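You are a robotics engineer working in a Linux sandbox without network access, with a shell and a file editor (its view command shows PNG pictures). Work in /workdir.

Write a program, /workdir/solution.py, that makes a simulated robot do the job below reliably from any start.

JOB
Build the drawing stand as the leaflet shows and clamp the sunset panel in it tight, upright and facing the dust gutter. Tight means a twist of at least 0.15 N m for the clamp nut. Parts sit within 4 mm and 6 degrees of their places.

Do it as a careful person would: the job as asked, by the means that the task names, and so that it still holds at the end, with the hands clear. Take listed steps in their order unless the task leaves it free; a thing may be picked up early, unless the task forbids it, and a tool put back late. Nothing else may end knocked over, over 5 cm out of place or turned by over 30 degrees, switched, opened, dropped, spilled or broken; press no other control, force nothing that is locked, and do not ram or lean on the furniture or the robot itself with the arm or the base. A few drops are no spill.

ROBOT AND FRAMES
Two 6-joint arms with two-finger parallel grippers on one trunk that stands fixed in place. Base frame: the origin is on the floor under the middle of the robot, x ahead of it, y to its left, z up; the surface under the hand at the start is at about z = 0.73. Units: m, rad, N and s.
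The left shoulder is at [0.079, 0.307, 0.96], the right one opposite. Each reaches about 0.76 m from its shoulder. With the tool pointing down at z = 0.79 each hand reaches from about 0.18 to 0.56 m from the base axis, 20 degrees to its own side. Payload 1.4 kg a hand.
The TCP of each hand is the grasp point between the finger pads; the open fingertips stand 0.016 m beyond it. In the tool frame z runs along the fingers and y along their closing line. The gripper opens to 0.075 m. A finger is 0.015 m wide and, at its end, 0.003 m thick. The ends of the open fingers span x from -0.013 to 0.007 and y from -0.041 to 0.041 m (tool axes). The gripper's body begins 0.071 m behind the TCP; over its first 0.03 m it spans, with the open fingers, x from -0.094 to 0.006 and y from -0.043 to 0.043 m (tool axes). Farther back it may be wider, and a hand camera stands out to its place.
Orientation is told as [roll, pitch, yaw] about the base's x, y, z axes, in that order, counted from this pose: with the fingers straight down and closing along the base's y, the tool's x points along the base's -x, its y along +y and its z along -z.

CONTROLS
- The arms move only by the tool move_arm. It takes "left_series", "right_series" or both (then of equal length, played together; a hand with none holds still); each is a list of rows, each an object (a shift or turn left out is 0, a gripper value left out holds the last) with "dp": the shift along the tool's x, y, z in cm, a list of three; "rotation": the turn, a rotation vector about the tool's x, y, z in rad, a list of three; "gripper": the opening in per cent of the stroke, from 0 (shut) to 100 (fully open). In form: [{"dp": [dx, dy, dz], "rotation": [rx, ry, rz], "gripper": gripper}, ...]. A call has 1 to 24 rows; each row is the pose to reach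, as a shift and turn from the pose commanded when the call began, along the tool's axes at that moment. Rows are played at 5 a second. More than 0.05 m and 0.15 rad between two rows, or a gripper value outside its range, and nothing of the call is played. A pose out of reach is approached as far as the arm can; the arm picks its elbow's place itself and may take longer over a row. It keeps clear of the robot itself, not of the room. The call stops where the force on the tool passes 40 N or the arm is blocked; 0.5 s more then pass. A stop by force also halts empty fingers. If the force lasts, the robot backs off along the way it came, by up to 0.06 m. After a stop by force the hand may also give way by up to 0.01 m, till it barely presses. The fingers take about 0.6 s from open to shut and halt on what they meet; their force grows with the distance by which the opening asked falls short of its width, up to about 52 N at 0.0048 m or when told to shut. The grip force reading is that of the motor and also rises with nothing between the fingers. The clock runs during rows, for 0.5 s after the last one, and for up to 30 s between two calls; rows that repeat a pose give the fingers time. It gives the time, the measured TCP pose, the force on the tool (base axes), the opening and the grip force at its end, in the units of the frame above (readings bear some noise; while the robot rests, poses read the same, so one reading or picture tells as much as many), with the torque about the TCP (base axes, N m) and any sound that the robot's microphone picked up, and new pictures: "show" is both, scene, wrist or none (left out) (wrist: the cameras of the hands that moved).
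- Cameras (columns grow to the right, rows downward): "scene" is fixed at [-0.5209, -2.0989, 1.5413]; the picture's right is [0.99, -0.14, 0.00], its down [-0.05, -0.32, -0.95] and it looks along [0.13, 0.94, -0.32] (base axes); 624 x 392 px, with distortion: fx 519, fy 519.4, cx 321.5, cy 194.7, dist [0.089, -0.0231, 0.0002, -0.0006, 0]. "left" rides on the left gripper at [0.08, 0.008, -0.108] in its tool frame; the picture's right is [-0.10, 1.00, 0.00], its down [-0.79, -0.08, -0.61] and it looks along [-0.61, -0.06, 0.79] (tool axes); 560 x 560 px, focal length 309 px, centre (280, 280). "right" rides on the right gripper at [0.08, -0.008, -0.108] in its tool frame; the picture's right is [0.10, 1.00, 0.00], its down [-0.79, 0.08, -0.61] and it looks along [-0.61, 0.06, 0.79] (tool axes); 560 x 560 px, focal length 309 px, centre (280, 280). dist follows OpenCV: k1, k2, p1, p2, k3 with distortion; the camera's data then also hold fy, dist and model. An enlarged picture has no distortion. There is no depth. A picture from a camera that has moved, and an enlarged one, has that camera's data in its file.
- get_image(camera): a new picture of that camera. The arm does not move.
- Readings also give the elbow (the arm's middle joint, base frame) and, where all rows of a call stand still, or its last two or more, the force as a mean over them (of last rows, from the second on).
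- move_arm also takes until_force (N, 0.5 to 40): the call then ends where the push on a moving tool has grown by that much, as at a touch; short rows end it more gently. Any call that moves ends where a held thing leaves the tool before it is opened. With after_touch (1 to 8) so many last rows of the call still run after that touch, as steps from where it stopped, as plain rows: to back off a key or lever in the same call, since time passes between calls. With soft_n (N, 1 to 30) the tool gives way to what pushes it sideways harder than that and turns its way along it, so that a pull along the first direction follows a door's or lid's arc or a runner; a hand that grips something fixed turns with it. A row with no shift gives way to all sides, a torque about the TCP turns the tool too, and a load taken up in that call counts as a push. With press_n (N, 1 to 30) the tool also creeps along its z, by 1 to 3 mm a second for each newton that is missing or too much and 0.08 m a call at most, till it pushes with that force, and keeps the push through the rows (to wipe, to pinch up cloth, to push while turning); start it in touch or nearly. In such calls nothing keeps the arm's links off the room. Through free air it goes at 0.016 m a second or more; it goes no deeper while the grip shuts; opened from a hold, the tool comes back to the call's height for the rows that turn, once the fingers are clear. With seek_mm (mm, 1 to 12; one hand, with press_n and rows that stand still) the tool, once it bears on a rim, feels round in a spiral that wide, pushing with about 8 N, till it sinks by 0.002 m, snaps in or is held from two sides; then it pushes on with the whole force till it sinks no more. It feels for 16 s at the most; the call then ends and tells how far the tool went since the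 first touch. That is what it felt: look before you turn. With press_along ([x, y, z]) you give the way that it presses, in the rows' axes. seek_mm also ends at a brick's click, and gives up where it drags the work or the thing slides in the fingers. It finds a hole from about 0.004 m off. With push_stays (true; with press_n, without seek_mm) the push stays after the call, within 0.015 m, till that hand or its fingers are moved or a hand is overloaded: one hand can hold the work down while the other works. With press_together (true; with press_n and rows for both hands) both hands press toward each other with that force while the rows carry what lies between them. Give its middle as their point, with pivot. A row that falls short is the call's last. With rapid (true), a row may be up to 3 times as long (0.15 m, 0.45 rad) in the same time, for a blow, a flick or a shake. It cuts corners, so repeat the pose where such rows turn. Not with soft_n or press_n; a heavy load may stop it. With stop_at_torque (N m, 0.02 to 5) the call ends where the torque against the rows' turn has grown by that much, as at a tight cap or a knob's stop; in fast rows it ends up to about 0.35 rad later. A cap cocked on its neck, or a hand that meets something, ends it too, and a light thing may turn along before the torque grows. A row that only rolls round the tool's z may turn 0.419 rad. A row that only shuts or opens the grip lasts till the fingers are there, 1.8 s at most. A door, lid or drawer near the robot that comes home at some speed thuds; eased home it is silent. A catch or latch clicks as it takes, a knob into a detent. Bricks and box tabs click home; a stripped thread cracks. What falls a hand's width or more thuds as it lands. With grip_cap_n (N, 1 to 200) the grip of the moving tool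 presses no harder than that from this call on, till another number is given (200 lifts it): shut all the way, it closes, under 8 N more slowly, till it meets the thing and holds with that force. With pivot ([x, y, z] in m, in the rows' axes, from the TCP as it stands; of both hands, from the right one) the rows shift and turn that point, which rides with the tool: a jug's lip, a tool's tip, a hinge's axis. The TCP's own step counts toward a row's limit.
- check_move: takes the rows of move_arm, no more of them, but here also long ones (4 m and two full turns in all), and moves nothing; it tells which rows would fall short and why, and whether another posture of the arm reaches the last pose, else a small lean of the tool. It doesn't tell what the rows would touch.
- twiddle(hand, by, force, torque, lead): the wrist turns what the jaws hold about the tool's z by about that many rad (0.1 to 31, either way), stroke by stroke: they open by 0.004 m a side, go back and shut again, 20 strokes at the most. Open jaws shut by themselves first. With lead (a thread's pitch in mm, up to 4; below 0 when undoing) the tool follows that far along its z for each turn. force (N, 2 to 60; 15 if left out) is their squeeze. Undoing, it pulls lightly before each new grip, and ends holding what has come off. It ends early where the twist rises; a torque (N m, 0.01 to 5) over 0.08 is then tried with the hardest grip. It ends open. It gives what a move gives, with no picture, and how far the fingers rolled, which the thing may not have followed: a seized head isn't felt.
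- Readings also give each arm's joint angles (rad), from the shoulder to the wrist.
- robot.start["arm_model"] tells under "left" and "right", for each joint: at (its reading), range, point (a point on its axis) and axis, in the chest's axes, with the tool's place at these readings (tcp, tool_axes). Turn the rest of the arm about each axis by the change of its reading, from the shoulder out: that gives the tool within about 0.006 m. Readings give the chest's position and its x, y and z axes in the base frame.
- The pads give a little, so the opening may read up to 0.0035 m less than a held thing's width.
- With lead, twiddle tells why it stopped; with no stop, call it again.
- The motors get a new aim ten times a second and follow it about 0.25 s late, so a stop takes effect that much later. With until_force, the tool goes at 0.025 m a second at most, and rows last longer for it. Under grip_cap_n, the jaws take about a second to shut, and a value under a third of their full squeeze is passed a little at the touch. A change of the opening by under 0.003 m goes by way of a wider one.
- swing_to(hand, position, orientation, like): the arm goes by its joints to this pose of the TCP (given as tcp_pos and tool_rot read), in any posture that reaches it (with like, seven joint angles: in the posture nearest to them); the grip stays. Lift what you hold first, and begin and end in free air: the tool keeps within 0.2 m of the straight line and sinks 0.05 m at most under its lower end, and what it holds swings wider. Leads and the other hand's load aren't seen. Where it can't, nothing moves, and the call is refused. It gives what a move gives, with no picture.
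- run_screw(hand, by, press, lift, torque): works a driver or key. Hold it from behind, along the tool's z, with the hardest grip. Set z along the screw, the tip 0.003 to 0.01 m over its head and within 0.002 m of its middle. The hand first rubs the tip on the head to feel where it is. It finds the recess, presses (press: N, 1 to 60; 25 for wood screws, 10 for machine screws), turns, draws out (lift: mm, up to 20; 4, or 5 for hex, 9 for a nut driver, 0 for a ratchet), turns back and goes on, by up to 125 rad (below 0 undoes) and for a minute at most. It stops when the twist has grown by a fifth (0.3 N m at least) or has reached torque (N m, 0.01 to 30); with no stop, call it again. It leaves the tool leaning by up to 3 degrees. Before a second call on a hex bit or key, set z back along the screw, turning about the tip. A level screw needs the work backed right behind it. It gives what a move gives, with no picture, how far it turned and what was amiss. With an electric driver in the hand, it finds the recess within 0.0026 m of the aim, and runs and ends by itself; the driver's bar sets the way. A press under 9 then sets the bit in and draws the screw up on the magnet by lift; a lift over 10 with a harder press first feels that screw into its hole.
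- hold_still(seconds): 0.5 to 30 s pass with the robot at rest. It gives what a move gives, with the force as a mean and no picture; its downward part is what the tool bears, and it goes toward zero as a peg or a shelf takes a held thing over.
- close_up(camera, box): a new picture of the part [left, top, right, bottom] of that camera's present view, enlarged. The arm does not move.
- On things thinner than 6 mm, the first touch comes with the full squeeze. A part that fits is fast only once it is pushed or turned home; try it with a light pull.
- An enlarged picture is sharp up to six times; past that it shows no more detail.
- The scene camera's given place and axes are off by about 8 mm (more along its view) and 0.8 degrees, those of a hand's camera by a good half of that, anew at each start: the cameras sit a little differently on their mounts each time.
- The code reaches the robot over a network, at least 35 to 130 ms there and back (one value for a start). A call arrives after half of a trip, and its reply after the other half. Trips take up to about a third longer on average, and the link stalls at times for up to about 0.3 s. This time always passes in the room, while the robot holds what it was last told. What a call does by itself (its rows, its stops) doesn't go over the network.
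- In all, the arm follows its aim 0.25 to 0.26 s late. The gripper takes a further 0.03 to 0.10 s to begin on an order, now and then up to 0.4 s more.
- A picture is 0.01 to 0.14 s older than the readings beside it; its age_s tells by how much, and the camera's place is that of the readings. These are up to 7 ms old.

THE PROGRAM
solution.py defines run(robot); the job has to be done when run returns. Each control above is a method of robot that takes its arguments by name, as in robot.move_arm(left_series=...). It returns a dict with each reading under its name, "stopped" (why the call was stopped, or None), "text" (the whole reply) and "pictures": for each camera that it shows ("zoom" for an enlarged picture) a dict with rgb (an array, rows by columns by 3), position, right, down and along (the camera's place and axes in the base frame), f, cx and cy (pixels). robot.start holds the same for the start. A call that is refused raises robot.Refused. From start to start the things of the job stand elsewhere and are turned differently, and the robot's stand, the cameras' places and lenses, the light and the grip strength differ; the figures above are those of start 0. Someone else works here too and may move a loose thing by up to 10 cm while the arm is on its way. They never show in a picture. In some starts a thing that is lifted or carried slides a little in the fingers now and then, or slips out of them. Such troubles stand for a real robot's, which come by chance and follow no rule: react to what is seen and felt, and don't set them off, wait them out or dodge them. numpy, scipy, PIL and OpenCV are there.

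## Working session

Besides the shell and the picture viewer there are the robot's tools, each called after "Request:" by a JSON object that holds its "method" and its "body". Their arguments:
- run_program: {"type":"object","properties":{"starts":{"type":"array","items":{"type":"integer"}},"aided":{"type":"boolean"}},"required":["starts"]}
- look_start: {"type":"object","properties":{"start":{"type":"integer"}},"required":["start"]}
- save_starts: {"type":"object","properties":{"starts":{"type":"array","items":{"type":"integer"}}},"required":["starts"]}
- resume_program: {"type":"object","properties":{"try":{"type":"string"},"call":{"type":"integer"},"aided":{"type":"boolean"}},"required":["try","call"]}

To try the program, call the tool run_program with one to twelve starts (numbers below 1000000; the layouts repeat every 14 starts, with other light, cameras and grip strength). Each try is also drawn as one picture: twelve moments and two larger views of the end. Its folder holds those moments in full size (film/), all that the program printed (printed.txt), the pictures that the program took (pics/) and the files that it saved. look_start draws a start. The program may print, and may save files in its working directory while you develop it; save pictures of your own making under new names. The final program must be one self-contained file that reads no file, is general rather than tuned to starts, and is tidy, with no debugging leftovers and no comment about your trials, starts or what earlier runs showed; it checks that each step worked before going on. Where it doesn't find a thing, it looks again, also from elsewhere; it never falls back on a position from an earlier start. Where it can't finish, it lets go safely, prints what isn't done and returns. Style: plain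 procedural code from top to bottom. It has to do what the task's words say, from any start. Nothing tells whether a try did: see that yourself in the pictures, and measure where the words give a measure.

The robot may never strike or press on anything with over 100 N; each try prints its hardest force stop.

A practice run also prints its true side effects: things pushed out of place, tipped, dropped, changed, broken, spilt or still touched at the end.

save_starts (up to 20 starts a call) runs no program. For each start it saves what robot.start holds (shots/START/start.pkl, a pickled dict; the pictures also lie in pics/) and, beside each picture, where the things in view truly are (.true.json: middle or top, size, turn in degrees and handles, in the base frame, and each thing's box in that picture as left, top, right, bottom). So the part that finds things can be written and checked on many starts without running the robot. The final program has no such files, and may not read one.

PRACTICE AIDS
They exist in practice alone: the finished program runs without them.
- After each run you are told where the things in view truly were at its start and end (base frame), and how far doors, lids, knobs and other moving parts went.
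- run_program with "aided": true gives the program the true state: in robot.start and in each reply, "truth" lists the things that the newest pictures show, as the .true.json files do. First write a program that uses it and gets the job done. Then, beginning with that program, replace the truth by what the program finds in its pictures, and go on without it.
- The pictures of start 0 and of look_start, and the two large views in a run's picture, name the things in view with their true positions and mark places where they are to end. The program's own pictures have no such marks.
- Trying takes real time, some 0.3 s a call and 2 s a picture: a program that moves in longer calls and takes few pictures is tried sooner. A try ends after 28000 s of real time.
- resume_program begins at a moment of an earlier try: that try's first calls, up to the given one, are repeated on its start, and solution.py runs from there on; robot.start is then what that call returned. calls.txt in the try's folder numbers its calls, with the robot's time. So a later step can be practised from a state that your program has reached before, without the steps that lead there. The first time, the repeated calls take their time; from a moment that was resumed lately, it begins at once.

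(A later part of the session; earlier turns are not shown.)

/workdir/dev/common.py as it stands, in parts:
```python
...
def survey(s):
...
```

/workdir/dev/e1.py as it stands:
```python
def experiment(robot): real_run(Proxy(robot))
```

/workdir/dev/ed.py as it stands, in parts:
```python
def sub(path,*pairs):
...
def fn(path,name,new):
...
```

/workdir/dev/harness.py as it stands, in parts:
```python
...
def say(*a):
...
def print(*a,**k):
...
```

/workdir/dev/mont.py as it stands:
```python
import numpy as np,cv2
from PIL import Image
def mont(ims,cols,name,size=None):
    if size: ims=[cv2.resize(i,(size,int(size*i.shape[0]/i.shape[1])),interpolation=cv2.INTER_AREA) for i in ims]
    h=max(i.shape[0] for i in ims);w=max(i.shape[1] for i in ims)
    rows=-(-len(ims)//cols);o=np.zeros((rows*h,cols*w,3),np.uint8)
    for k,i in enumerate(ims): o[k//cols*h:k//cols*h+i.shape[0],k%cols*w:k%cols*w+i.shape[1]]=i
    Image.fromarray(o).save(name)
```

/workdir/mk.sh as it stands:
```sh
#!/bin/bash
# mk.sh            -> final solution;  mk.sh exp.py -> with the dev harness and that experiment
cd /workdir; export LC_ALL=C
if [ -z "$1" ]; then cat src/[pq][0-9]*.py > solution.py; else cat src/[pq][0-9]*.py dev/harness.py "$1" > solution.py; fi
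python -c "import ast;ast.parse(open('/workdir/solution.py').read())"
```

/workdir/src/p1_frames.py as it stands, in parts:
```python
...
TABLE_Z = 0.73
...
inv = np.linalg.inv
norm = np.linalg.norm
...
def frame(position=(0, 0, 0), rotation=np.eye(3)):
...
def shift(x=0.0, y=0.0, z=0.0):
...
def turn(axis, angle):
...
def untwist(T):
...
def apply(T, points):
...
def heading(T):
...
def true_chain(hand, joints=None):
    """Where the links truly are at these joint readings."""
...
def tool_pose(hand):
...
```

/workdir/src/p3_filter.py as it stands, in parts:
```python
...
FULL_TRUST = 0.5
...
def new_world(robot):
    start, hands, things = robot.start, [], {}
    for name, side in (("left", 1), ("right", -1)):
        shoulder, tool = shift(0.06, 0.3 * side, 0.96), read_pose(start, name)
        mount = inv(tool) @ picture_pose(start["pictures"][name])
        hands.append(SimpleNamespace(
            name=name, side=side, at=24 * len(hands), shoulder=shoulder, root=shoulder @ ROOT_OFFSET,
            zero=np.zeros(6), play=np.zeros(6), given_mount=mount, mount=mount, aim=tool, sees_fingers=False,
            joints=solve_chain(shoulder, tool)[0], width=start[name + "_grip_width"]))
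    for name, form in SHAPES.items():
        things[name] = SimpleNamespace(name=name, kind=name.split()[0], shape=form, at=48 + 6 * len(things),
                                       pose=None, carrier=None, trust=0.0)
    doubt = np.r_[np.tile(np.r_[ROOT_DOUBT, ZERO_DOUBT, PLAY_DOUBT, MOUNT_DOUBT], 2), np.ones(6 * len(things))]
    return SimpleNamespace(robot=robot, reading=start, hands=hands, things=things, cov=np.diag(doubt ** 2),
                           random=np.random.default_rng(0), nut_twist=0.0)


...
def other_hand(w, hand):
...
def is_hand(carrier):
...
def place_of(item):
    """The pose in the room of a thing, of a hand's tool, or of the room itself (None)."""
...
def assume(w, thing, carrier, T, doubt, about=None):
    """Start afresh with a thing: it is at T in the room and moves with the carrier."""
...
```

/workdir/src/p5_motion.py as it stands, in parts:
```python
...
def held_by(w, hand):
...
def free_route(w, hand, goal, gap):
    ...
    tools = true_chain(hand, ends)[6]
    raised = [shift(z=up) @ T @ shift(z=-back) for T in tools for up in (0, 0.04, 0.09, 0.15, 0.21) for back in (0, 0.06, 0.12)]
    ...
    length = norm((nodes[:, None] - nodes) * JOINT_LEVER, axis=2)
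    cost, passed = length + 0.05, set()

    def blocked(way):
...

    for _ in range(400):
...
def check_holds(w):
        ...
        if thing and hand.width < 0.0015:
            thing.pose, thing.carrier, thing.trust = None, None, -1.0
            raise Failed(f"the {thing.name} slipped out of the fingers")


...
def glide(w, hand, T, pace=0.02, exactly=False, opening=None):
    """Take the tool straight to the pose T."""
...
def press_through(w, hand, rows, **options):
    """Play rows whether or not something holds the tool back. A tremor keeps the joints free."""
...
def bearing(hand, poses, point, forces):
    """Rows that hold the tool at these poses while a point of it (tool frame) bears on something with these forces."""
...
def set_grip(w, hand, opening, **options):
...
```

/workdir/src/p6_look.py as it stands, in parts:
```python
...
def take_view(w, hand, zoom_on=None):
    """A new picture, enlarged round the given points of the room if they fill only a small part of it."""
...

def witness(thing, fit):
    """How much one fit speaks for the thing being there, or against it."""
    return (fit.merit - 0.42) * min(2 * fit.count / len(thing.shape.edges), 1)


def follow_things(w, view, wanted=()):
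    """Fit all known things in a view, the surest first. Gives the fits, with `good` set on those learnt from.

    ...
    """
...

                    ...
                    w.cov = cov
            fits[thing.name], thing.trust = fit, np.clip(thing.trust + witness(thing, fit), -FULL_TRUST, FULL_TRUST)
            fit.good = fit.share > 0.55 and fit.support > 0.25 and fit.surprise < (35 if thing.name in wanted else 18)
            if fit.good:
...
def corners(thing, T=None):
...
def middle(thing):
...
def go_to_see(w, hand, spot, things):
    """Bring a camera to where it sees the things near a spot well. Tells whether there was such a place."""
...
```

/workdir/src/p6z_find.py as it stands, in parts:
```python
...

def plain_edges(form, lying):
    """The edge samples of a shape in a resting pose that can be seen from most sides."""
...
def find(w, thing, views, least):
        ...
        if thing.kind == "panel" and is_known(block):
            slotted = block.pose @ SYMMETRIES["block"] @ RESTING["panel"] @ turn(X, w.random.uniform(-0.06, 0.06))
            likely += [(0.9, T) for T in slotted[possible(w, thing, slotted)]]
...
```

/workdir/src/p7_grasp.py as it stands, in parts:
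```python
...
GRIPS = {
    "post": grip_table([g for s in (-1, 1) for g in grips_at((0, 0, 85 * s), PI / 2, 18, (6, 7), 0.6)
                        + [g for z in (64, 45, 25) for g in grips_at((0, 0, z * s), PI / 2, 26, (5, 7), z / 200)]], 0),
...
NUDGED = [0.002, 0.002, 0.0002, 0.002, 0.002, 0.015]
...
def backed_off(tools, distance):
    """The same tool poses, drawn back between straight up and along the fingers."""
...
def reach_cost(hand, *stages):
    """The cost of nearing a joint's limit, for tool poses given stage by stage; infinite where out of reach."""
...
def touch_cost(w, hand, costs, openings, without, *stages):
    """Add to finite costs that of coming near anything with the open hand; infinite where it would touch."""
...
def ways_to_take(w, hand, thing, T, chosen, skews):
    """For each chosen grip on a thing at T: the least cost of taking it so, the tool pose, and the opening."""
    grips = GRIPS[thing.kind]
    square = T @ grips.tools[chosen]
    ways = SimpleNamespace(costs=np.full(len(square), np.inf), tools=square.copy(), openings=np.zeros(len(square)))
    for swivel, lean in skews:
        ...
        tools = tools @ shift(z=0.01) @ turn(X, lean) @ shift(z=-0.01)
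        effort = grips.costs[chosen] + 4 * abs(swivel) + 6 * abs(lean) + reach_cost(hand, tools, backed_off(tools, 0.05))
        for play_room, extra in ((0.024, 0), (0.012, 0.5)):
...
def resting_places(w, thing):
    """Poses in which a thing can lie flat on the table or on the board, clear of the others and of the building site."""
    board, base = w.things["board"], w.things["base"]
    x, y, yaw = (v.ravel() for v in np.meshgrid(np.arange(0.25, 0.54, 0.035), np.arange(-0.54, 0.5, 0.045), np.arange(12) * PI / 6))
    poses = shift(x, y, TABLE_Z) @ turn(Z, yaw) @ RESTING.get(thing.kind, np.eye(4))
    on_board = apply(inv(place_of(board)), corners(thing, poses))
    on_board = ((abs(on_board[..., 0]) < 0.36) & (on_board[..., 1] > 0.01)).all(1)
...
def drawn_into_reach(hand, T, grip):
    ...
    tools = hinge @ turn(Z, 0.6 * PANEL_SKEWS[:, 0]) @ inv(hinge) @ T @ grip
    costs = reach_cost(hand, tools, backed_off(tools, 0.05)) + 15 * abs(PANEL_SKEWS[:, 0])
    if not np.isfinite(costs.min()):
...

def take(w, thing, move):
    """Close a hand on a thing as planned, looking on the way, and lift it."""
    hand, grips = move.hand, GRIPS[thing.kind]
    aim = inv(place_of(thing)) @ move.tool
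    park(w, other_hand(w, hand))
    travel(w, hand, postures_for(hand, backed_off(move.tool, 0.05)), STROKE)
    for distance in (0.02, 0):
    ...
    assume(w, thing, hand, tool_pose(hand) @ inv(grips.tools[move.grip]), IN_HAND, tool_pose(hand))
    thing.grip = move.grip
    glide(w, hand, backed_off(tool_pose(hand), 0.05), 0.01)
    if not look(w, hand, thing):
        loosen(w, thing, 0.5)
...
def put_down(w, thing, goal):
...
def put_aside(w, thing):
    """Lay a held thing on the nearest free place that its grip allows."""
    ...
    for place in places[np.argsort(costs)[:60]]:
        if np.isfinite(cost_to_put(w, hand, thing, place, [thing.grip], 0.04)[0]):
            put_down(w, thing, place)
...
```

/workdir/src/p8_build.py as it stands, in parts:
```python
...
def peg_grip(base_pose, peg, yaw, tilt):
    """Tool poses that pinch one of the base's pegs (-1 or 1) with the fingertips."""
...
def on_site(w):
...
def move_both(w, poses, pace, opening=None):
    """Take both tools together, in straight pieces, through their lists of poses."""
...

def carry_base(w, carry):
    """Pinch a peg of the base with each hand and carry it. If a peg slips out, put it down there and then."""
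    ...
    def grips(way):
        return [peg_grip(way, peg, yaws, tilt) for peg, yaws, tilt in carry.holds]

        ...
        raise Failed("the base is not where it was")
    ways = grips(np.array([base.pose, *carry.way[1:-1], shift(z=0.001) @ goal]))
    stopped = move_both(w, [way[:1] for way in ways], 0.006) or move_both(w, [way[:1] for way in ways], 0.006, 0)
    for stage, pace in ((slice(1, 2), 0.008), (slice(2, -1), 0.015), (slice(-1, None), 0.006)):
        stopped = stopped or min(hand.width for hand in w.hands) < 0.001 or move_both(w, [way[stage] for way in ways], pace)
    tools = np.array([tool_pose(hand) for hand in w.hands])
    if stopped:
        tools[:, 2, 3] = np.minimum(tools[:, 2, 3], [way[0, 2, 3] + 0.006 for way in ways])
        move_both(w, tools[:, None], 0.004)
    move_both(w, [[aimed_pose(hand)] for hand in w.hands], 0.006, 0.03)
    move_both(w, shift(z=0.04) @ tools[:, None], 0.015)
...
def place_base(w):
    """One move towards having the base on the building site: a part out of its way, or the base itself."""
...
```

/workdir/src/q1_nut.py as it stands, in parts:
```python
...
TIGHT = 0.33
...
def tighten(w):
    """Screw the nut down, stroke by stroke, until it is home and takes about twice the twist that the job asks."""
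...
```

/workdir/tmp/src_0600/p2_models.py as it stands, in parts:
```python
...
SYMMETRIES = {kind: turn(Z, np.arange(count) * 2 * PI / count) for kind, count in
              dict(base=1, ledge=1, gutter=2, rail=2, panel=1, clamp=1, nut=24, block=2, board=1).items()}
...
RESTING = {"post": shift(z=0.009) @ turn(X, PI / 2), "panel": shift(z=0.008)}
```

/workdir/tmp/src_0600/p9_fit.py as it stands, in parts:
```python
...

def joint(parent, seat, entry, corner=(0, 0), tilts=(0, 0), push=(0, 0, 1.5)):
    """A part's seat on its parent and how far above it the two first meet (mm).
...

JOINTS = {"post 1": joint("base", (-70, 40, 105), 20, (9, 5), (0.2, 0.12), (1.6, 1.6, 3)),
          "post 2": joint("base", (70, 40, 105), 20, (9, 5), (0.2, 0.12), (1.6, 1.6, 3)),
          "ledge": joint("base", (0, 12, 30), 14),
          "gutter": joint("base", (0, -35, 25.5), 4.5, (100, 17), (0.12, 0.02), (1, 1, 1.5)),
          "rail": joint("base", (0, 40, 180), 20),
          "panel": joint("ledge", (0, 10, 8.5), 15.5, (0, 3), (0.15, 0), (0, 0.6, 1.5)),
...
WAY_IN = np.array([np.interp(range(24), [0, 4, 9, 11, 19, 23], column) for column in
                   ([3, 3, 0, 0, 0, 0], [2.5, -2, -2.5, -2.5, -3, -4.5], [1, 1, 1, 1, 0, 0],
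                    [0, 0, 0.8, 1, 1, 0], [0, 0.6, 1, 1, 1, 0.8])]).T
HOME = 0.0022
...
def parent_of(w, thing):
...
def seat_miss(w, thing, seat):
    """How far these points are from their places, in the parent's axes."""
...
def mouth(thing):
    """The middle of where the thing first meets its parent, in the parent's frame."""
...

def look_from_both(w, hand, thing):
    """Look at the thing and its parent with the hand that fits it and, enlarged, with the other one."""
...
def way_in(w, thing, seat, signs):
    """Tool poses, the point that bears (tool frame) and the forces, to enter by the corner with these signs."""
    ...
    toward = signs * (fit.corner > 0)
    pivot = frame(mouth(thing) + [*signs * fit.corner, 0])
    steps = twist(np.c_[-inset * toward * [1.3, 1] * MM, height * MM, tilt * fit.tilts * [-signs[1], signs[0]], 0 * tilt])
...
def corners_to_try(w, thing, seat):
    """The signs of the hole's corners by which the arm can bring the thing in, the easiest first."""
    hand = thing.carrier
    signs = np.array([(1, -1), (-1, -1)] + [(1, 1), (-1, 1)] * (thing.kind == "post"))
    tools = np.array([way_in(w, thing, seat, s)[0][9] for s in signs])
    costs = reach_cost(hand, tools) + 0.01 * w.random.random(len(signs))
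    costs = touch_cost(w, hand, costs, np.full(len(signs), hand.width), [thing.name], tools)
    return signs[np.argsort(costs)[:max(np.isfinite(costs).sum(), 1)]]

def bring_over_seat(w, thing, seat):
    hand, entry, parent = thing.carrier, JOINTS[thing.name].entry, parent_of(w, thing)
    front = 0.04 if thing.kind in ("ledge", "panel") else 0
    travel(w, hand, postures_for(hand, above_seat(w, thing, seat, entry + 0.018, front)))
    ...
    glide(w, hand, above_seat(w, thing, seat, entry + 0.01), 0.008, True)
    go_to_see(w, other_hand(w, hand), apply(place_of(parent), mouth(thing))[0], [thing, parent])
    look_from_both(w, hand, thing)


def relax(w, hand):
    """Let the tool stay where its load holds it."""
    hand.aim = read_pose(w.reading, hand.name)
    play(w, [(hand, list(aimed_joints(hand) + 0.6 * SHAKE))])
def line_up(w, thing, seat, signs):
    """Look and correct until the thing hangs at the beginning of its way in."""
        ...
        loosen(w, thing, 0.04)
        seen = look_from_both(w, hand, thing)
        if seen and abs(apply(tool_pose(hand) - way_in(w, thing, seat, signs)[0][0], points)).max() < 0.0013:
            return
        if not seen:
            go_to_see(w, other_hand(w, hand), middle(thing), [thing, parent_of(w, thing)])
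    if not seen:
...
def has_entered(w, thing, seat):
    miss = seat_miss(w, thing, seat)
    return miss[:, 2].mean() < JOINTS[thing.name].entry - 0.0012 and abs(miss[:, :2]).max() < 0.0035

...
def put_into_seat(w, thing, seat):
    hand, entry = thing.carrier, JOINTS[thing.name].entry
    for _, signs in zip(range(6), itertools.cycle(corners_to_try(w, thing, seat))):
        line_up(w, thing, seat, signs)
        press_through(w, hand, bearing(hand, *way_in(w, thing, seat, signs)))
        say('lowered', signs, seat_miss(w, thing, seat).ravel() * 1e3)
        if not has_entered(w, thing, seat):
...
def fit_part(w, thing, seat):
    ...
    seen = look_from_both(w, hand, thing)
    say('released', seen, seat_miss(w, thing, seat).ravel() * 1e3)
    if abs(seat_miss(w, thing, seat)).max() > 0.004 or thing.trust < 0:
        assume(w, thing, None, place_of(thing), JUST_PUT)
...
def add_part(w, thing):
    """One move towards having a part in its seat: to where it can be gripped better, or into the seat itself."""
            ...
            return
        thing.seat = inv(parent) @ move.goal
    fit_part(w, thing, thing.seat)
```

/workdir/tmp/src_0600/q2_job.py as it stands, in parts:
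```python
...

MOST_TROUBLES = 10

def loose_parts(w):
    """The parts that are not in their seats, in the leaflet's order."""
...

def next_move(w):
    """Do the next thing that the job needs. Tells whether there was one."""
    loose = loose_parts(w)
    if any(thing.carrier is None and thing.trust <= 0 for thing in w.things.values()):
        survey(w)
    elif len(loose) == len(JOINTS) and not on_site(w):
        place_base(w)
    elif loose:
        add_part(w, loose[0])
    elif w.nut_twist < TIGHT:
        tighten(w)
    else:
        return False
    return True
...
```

```bash
cd /workdir/dev; cat > x.py <<'E'
from ed import *
# --- routes low, dropped things
sub('p5','''    cost, passed = length + 0.05, set()
''','''    too_high = (true_chain(hand, nodes)[6][:, 2, 3] - tools[:, 2, 3].max()).clip(0) * bool(held_by(w, hand))
    cost, passed = length + 0.05 + 1.5 * (too_high[:, None] + too_high), set()
''','''            thing.pose, thing.carrier, thing.trust = None, None, -1.0
''','''            fall = corners(thing)[:, 2].min() - TABLE_Z
            assume(w, thing, None, shift(z=-fall) @ place_of(thing), NUDGED)
            thing.trust = -FULL_TRUST
''')
sub('p3','pose=None, carrier=None, trust=0.0)','pose=None, carrier=None, trust=0.0, grips_tried=[], seat=None)')
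# --- looking
sub('p6_','''def witness(thing, fit):
    """How much one fit speaks for the thing being there, or against it."""
    return (fit.merit - 0.42) *''','''def witness(thing, fit, par=0.42):
    """How much one fit speaks for the thing being there, or against it."""
    return (fit.merit - par) *''','''            fits[thing.name], thing.trust = fit, np.clip(thing.trust + witness(thing, fit), -FULL_TRUST, FULL_TRUST)
''','''            fits[thing.name] = fit
            thing.trust = np.clip(thing.trust + witness(thing, fit, 0.22 if thing.kind == "gutter" else 0.36), -FULL_TRUST, FULL_TRUST)
''')
fn('p6_','look','''
def look(w, hand, thing, *also, zoom_on=None):
    """Take a picture and learn from it, above all about these things. Tells whether it showed the first."""
    fits = follow_things(w, take_view(w, hand, zoom_on), [wanted.name for wanted in (thing, *also)])
    return thing.name in fits and fits[thing.name].good
''')
# --- grasping
sub('p7','(6, 7), 0.6)','(6, 7), 1.2)','''    ways = SimpleNamespace(costs=np.full(len(square), np.inf)''','''    own_costs = grips.costs[chosen].copy()
    for tried in (grips.tools[grip] for name, grip in thing.grips_tried if name == hand.name):
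        own_costs += 0.3 * np.exp(-norm(untwist(inv(tried) @ grips.tools[chosen]) / np.repeat([0.03, 0.4], 3), axis=1) ** 2)
    ways = SimpleNamespace(costs=np.full(len(square), np.inf)''','effort = grips.costs[chosen] +','effort = own_costs +',
'''the tool pose, and the opening."""''','''the tool pose, and the opening.

    Grips like those that were tried before cost a little more.
    """''',
'''    thing.grip = move.grip
    glide(w, hand, backed_off(tool_pose(hand), 0.05), 0.01)
''','''    thing.grips_tried.append((hand.name, move.grip))
    glide(w, hand, shift(z=0.035) @ tool_pose(hand) if thing.kind == "panel" else backed_off(tool_pose(hand), 0.05), 0.01)
''','costs = reach_cost(hand, tools, backed_off(tools, 0.05)) + 15 * abs','costs = reach_cost(hand, tools, shift(z=0.035) @ tools) + 10 * abs',
'[thing.grip]','[thing.grips_tried[-1][1]]',
'''    board, base = w.things["board"], w.things["base"]
''','''    board, base = w.things["board"], w.things["base"]
    if thing.kind == "panel":
        return slots(w)
''','''"""Poses in which a thing can lie flat on the table or on the board, clear of the others and of the building site."""''',
'''"""Where a thing can lie flat on the table or the board, clear of the others and of the site. The panel rests in its block."""''')
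sub('p6z','''def plain_edges(''','''def slots(w):
    """The two poses in which the panel can stand in its block."""
    return w.things["block"].pose @ SYMMETRIES["block"] @ RESTING["panel"]


def plain_edges(''','''block.pose @ SYMMETRIES["block"] @ RESTING["panel"] @ turn(X''','''slots(w) @ turn(X''')
# --- base
sub('p8','''    ways = grips(np.array([base.pose, *carry.way[1:-1], shift(z=0.001) @ goal]))
    stopped = move_both(w, [way[:1] for way in ways], 0.006) or move_both(w, [way[:1] for way in ways], 0.006, 0)
    for stage, pace in ((slice(1, 2), 0.008), (slice(2, -1), 0.015), (slice(-1, None), 0.006)):
        stopped = stopped or min(hand.width for hand in w.hands) < 0.001 or move_both(w, [way[stage] for way in ways], pace)
    tools = np.array([tool_pose(hand) for hand in w.hands])
    if stopped:
        tools[:, 2, 3] = np.minimum(tools[:, 2, 3], [way[0, 2, 3] + 0.006 for way in ways])
        move_both(w, tools[:, None], 0.004)
''','''    ways = grips(np.array([base.pose, *carry.way[1:-1], shift(z=0.003) @ goal]))
    stopped = move_both(w, ways[:, :1], 0.006) or move_both(w, ways[:, :1], 0.006, 0)
    for stage, pace in ((slice(1, 2), 0.008), (slice(2, -1), 0.015)):
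        stopped = stopped or min(hand.width for hand in w.hands) < 0.001 or move_both(w, ways[:, stage], pace)
    tools = np.array([tool_pose(hand) for hand in w.hands])
    if stopped:
        tools[:, 2, 3] = np.minimum(tools[:, 2, 3], ways[:, 0, 2, 3] + 0.006)
    else:
        tools = frame((ways[:, -1] - ways[:, -2])[:, :3, 3]) @ unwind(w, ways[:, -2])
    move_both(w, tools[:, None], 0.005)
''','return [peg_grip(way, peg, yaws, tilt) for peg, yaws, tilt in carry.holds]','return np.array([peg_grip(way, peg, yaws, tilt) for peg, yaws, tilt in carry.holds])',
'''def carry_base(''','''def unwind(w, tools):
    """Fingers that have rolled round the pegs hold the base askew: roll them back till the pegs are where these tool poses have them."""
    pegs = frame((tools @ shift(0.001, 0, 0.0105))[:, :3, 3])
    for _ in range(3):
        lags = [heading(tool_pose(hand) @ inv(T)) for hand, T in zip(w.hands, tools)]
        if max(map(abs, lags)) < 0.02:
            break
        tools = pegs @ turn(Z, 1.3 * np.array(lags)) @ inv(pegs) @ tools
        move_both(w, tools[:, None], 0.006)
    return tools


def carry_base(''')
# --- fitting
sub('p9','push=(0, 0, 1.5)):','push=(0, 0, 2)):','(-70, 40, 105), 20, (9, 5), (0.2, 0.12), (1.6, 1.6, 3))','(-70, 40, 105), 20)','((70, 40, 105), 20, (9, 5), (0.2, 0.12), (1.6, 1.6, 3))'[1:],'(70, 40, 105), 20)',
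'[2.5, -2, -2.5, -2.5, -3, -4.5]','[2.5, -0.2, -0.8, -1, -1.5, -4]','[0, 0.6, 1, 1, 1, 0.8]','[0, 0.4, 1, 1, 1, 0.8]',
'''    pivot = frame(mouth(thing) +''','''    height = height - 1.5 * downward * fit.corner.any()
    pivot = frame(mouth(thing) +''',
'''    tools = np.array([way_in(w, thing, seat, s)[0][9] for s in signs])
    costs = reach_cost(hand, tools) + 0.01 * w.random.random(len(signs))
    costs = touch_cost(w, hand, costs, np.full(len(signs), hand.width), [thing.name], tools)
''','''    tools = np.stack([way_in(w, thing, seat, s)[0] for s in signs], 1)
    costs = reach_cost(hand, *tools) + 0.01 * w.random.random(len(signs))
    costs = touch_cost(w, hand, costs, np.full(len(signs), hand.width), [thing.name], tools[9])
''','''[(1, -1), (-1, -1)] + [(1, 1), (-1, 1)] * (thing.kind == "post")''','[(1, -1), (-1, -1)]','abs(miss[:, :2]).max() < 0.0035','abs(miss[:, :2]).max() < 0.006',
'''    hand, entry = thing.carrier, JOINTS[thing.name].entry
    for _, signs in zip(range(6), itertools.cycle(corners_to_try(w, thing, seat))):
        line_up(w, thing, seat, signs)
        press_through(w, hand, bearing(hand, *way_in(w, thing, seat, signs)))
''','''    """Lower a part into its seat. Where it sticks on the rim, lift it and aim a little to the other side."""
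    hand, entry, offset = thing.carrier, JOINTS[thing.name].entry, np.zeros(2)
    for _, signs in zip(range(7), itertools.cycle(corners_to_try(w, thing, seat))):
        line_up(w, thing, shift(*offset) @ seat, signs)
        press_through(w, hand, bearing(hand, *way_in(w, thing, shift(*offset) @ seat, signs)))
''','''                    return
        relax(w, hand)
''','''                    return
        offset = np.clip(offset - seat_miss(w, thing, seat)[:, :2].mean(0), -0.003, 0.003) / 2 + w.random.normal(0, 0.0005, 2)
        relax(w, hand)
''',
'''    hand, entry, parent = thing.carrier, JOINTS[thing.name].entry, parent_of(w, thing)
    front''','''    hand, entry = thing.carrier, JOINTS[thing.name].entry
    front''',
'    go_to_see(w, other_hand(w, hand), apply(place_of(parent), mouth(thing))[0], [thing, parent])\n','    watch_joint(w, other_hand(w, hand), thing)\n',
'go_to_see(w, other_hand(w, hand), middle(thing), [thing, parent_of(w, thing)])','watch_joint(w, other_hand(w, hand), thing)',
'''    seen = look_from_both(w, hand, thing)
    say('released\'''','''    seen = look_from_both(w, hand, thing) or (watch_joint(w, other_hand(w, hand), thing) and look_from_both(w, hand, thing))
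    say('released\'''','> 0.004 or thing.trust < 0:','> 0.004 or not (seen or thing.trust > 0.3):',
'''        take(w, thing, move)
        if not move.final:
            put_down(w, thing, move.goal)
            return
        thing.seat = inv(parent) @ move.goal
''','''        thing.seat = inv(parent) @ move.goal
        take(w, thing, move)
        if not move.final:
            put_down(w, thing, move.goal)
            return
''')
fn('p9','look_from_both','''
def watch_joint(w, hand, thing):
    """Bring a free hand's camera to where it sees the thing meet the stand."""
    parent = parent_of(w, thing)
    mates = [w.things["post 1"], w.things["post 2"]] if thing.kind == "rail" else [parent]
    return go_to_see(w, hand, apply(place_of(parent), mouth(thing))[0], [thing, *mates])


def look_from_both(w, hand, thing):
    """Look at the thing and the stand with the hand that fits it and, enlarged, with the other one."""
    base = w.things["base"]
    around = apply(place_of(parent_of(w, thing)), mouth(thing) + 0.06 * np.r_[np.eye(3), -np.eye(3)])
    seen = [look(w, hand, thing, base), look(w, other_hand(w, hand), thing, base, zoom_on=np.r_[corners(thing), around])]
    return any(seen) and base.trust > 0
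''')
fn('q2','recover','''
def empty_hands(w):
    for hand in w.hands:
        if held_by(w, hand):
            put_aside(w, held_by(w, hand))
        elif hand.width < 0.003:
            set_grip(w, hand, 0.01)
''')
fn('q2','run','''
def attempt(step, w, *arguments):
    """Do a step and tell whether it went well."""
    try:
        step(w, *arguments)
    except (Failed, w.robot.Refused, np.linalg.LinAlgError) as trouble:
        print("Trouble:", trouble)
        return False
    return True


def run(robot):
    w, troubles = new_world(robot), 0
    while w.nut_twist < TIGHT and troubles < MOST_TROUBLES:
        if not attempt(next_move, w):
            troubles += 1
            if not is_hand(w.things["panel"].carrier):
                attempt(empty_hands, w)
            attempt(survey, w)
    attempt(empty_hands, w)
    for hand in w.hands:
        attempt(park, w, hand)
    if w.nut_twist >= TIGHT:
        print(f"The stand is built and the panel is clamped; the nut took {w.nut_twist:.2f} N m.")
    else:
        print("Not done:", *(f"the {part.name} is not in its place;" for part in loose_parts(w)), "the nut is not tight.")
''')
fn('q2','next_move','''
def next_move(w):
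    """Do the next thing that the job needs."""
    loose = loose_parts(w)
    if any(thing.carrier is None and thing.trust <= 0 for thing in w.things.values()):
        survey(w)
    elif len(loose) == len(JOINTS) and not on_site(w):
        place_base(w)
    elif loose:
        add_part(w, loose[0])
    else:
        tighten(w)
''')
sub('q2','MOST_TROUBLES = 10','MOST_TROUBLES = 8')
E
python x.py && cd .. && ./mk.sh dev/e1.py
```

```text
(no output)
```

```bash
cd /workdir && ls && ls src dev && wc -l src/* && cat mk.sh
```

```text
dev
mk.sh
pics
runs
shots
solution.py
src
start0
tmp
dev:
c1.py
c2.py
c3.py
c4.py
c5.py
c6.py
cal2.py
common.py
crop.py
e1.py
e2.py
e3.py
e4.py
ed.py
harness.py
kin.py
lg.py
lib0.py
lim.py
maps.py
models0.py
mont.py
ov.py
pm.py
st.py
t1.py
t_abs.py
t_carry.py
t_col.py
t_col2.py
t_find.py
t_gamma.py
t_panel.py
t_plan.py
t_rel.py
t_see.py
t_sv.py
t_sv2.py
t_track.py
t_w.py
vis0.py
x.py

src:
p1_frames.py
p2_models.py
p3_filter.py
p4_edges.py
p5_motion.py
p6_look.py
p6z_find.py
p7_grasp.py
p8_build.py
p9_fit.py
q1_nut.py
q2_job.py
  185 src/p1_frames.py
  148 src/p2_models.py
  143 src/p3_filter.py
  202 src/p4_edges.py
  267 src/p5_motion.py
  107 src/p6_look.py
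  224 src/p6z_find.py
  253 src/p7_grasp.py
  155 src/p8_build.py
  215 src/p9_fit.py
   70 src/q1_nut.py
   56 src/q2_job.py
 2025 total
#!/bin/bash
# mk.sh            -> final solution;  mk.sh exp.py -> with the dev harness and that experiment
cd /workdir; export LC_ALL=C
if [ -z "$1" ]; then cat src/[pq][0-9]*.py > solution.py; else cat src/[pq][0-9]*.py dev/harness.py "$1" > solution.py; fi
python -c "import ast;ast.parse(open('/workdir/solution.py').read())"
```

```bash
cd /workdir && cat src/q2_job.py && cat dev/e1.py
```

```text
# ---------------------------------------------------------------- the job

MOST_TROUBLES = 8


def loose_parts(w):
    """The parts that are not in their seats, in the leaflet's order."""
    parts = [w.things[name] for name in JOINTS]
    return [part for part in parts if part.carrier is not parent_of(w, part)]


def next_move(w):
    """Do the next thing that the job needs."""
    loose = loose_parts(w)
    if any(thing.carrier is None and thing.trust <= 0 for thing in w.things.values()):
        survey(w)
    elif len(loose) == len(JOINTS) and not on_site(w):
        place_base(w)
    elif loose:
        add_part(w, loose[0])
    else:
        tighten(w)


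def empty_hands(w):
    for hand in w.hands:
        if held_by(w, hand):
            put_aside(w, held_by(w, hand))
        elif hand.width < 0.003:
            set_grip(w, hand, 0.01)


def attempt(step, w, *arguments):
    """Do a step and tell whether it went well."""
    try:
        step(w, *arguments)
    except (Failed, w.robot.Refused, np.linalg.LinAlgError) as trouble:
        print("Trouble:", trouble)
        return False
    return True


def run(robot):
    w, troubles = new_world(robot), 0
    while w.nut_twist < TIGHT and troubles < MOST_TROUBLES:
        if not attempt(next_move, w):
            troubles += 1
            if not is_hand(w.things["panel"].carrier):
                attempt(empty_hands, w)
            attempt(survey, w)
    attempt(empty_hands, w)
    for hand in w.hands:
        attempt(park, w, hand)
    if w.nut_twist >= TIGHT:
        print(f"The stand is built and the panel is clamped; the nut took {w.nut_twist:.2f} N m.")
    else:
        print("Not done:", *(f"the {part.name} is not in its place;" for part in loose_parts(w)), "the nut is not tight.")def experiment(robot): real_run(Proxy(robot))
```

```bash
cd /workdir && ./mk.sh dev/e1.py && python - <<'E'
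import importlib.util,sys
spec=importlib.util.spec_from_file_location('s','/workdir/solution.py');m=importlib.util.module_from_spec(spec);spec.loader.exec_module(m)
import builtins,dis,types
def names(c):
    for i in dis.get_instructions(c):
        if i.opname=='LOAD_GLOBAL': yield i.argval
    for k in c.co_consts:
        if isinstance(k,types.CodeType): yield from names(k)
code=compile(open('/workdir/solution.py').read(),'s','exec')
print({n for n in names(code) if not hasattr(m,n) and not hasattr(builtins,n)})
E
cat dev/harness.py; cat dev/common.py
```

```text
set()

# ======== DEV HARNESS
import pickle,time,os,traceback,sys
from PIL import Image
cv2.setNumThreads(1)
np.set_printoptions(precision=1,suppress=True,linewidth=200)
DEV=SimpleNamespace(n=0,log=None,truth={},t0=time.time(),w=None)
def say(*a):
    if DEV.log is None: DEV.log=open('dev.txt','w')
    print('%d'%DEV.n,*a,file=DEV.log,flush=True)
class Proxy:
    def __init__(s,robot): s.r=robot;s.start=robot.start;s.Refused=robot.Refused
    def __getattr__(s,name):
        def call(**k):
            DEV.n+=1
            r=getattr(s.r,name)(**k)
            for t in r.get('truth') or []: DEV.truth[t['name']]=t
            if name in('move_arm','twiddle','hold_still'):
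                hs=[h for h in('left','right') if h+'_series' in k or k.get('hand')==h]
                extra=[l for l in r['text'].split('\n') if not l.startswith(('left_','right_','chest','time_s','left joints','right joints'))]
                say(' mv',*['%s%d p%s F%s M%s w%.1f g%.0f'%(h[0],len(k.get(h+'_series',[])),np.array(r[h+'_tcp_pos'])*1e3,np.array(r[h+'_force']),r[h+'_moment'],r[h+'_grip_width']*1e3,r[h+'_gripper_force']) for h in hs],{a:b for a,b in k.items() if 'series' not in a} or '',r['stopped'] or '',' | '.join(extra)[:300])
            return r
        return call
def overlay(w,view,z=2):
    im=cv2.resize(view.picture['rgb'],None,fx=z,fy=z,interpolation=cv2.INTER_CUBIC)
    for t in known(w):
        T=as_seen(w,view.hand,t)[0];P,A=visible_edges(view,t.shape,T,sight_blockers(w,view.hand,t))
        for a in project(view,apply(T,P)): cv2.circle(im,tuple((((a+.5)*z-.5)*16).astype(int)),16,(0,0,255) if t.carrier is None else (0,255,0),-1,cv2.LINE_AA,4)
    return im
def dump(w):
    return pickle.dumps({k:v for k,v in vars(w).items() if k not in('robot','reading')})
_follow=follow_things
def follow_things(w,view,*a,**k):
    before=dump(w)
    fits=_follow(w,view,*a,**k)
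    say('LOOK',view.hand.name[0],'f%.0f'%view.f,*['%s%s %d,%d/%.0f/%d'%('' if f.good else '!',n.replace(' ',''),100*f.share,100*f.support,f.surprise,f.count) for n,f in fits.items()])
    os.makedirs('ov',exist_ok=True)
    pickle.dump((before,dump(w),view.hand.name,{**{k:v for k,v in view.picture.items() if k!='rgb'},'sum':view.picture['rgb'][::40,::40].sum()}),open('ov/%03d.pkl'%DEV.n,'wb'))
    return fits
def checkpoint(w,tag):
    pickle.dump((dump(w),w.robot.start,DEV.n),open('ck_%s.pkl'%tag.replace(' ',''),'wb'));say('CHECKPOINT',tag,'real %.0fs'%(time.time()-DEV.t0))
def restore(robot,path):
    d,start,DEV.n=pickle.load(open(path,'rb'));w=SimpleNamespace(**pickle.loads(d));w.reading=robot.start;w.robot=Proxy(robot);w.robot.start=start
    for t in w.things.values(): t.shape=SHAPES[t.name]
    return w
def off(w,t): return untwist(inv(place_of(parent_of(w,t))@seat_of(w,t))@place_of(t))*1e3
def start_no(): return int(__import__('re').search(r'start(\d+)',os.getcwd()).group(1))
_print=print
def print(*a,**k):
    if 'file' not in k:
        say('PRINT',*a)
        if sys.exc_info()[0]: say('   at',' > '.join(f.name for f in traceback.extract_tb(sys.exc_info()[2])))
    _print(*a,**k)
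_next=next_move
def next_move(w):
    checkpoint(w,'%d'%DEV.n);say('STEP',[p.name for p in loose_parts(w)][:1],*['%s %.1f'%(t.name,t.trust) for t in w.things.values() if t.trust<.3]);return _next(w)
_find=find
def find(w,t,v,least):
    r=_find(w,t,v,least);say('FIND',t.name,'least %.2f'%least,r and '%.2f'%r,is_known(t) and (place_of(t)[:3,3]*1e3,round(math.degrees(heading(place_of(t))))));return r
_take=take
def take(w,t,m):
    g=GRIPS[t.kind];say('TAKE',t.name,m.hand.name,untwist(g.tools[m.grip]@DOWN)*1e3,'skew %.2f'%norm(untwist(inv(place_of(t)@g.tools[m.grip])@m.tool)[3:]),'cost %.1f'%m.cost,m.final or m.goal[:3,3]*1e3)
    _take(w,t,m);say('in hand',untwist(t.pose@g.tools[m.grip])*1e3)
_carry=carry_base
def carry_base(w,c):
    say('CARRY',c.way[0,:3,3]*1e3,c.way[-1,:3,3]*1e3,'cost %.1f'%c.cost);_carry(w,c);say('carried',untwist(inv(c.way[-1])@w.things['base'].pose)*1e3)
def resume_from(robot,path):
    global new_world
    w=restore(robot,path);new_world=lambda r:w
    return w
real_run=run
def run(robot):
    try: experiment(robot)
    except Exception: say(traceback.format_exc());_print(traceback.format_exc()[-600:])
    say('END real %.0fs'%(time.time()-DEV.t0))
import glob,pickle,sys,time,json,copy
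import numpy as np
np.set_printoptions(precision=2,suppress=True,linewidth=170)
for f in sorted(glob.glob('/workdir/src/[pq][0-9]*.py')): exec(compile(open(f).read(),f,'exec'))
from mont import mont
def true_pose(t):
    n=t['name'];c=np.array(t['centre']);yaw=np.radians(t['yaw'])
    if n=='stand post': return frame(c)@turn(Z,yaw)@turn(X,PI/2)
    T=frame(c)@turn(Z,yaw)@shift(z=-t['size'][2]/2)
    if n=='drawing board': T=T@shift(y=-.245);T[2,3]=.73
    return T
NAMES={'stand base':'base','head rail':'rail','grooved ledge':'ledge','dust gutter':'gutter','sunset panel':'panel','panel clamp':'clamp','clamp nut':'nut','slotted block':'block','drawing board':'board'}
def truth_poses(truth):
    out={};k=1
    for t in truth:
        if t['name']=='stand post': out['post %d'%k]=true_pose(t);k+=1
        elif t['name'] in NAMES: out[NAMES[t['name']]]=true_pose(t)
    P=out['panel'].copy()
    P[2,3]=.739;out.setdefault('block',P@shift(y=-.002));P=P.copy();P[2,3]=.73;out.setdefault('board',P@shift(-.2,.023-.245))
    return out
def survey(s):
    return pickle.load(open(glob.glob('/workdir/runs/01[01]_start%d/log.pkl'%s)[0],'rb'))
def overlay(w,view,z=2,things=None,box=None):
    im=cv2.resize(view.picture['rgb'],None,fx=z,fy=z,interpolation=cv2.INTER_CUBIC)
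    for t in things or known(w):
        T=as_seen(w,view.hand,t)[0];P,A=visible_edges(view,t.shape,T,sight_blockers(w,view.hand,t))
        for a in project(view,apply(T,P)): cv2.circle(im,tuple((((a+.5)*z-.5)*16).astype(int)),14,(0,0,255),-1,cv2.LINE_AA,4)
    if box is not None: im=im[max(0,box[1]*z):box[3]*z,max(0,box[0]*z):box[2]*z]
    return im
def ck(run,tag):
    d,start,n=pickle.load(open(glob.glob('/workdir/runs/%s*'%run)[0]+'/ck_%s.pkl'%tag,'rb'));w=SimpleNamespace(**pickle.loads(d));w.robot=SimpleNamespace(start=start)
    if run<'042': old(w)
    for t in w.things.values(): t.shape=SHAPES[t.name]
    return w
def old(w):
    d=np.mean([TRIM@h.zero-(h.root-h.shoulder@ROOT_OFFSET)[:3,3] for h in w.hands],0)*[1,1,0]
    for h in w.hands: h.root=frame(d-TRIM@h.zero)@h.root
    for t in known(w):
        if t.carrier is None: t.pose=frame(d)@t.pose
def world(s):
    w=pickle.load(open('/workdir/tmp/w%d.pkl'%s,'rb'));old(w)
    for t in w.things.values(): t.shape=SHAPES[t.name]
    w.robot=SimpleNamespace(start={'pictures':{k:dict(f=309,cx=280,cy=280,rgb=np.zeros((560,560,3))) for k in('left','right')}})
    return w
def built(w,upto):
    T=w.things;T['base'].pose=building_site(w)
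    for n in JOINTS:
        if n==upto: break
        T[n].carrier=parent_of(w,T[n]);T[n].pose=JOINTS[n].seat
    return w
```

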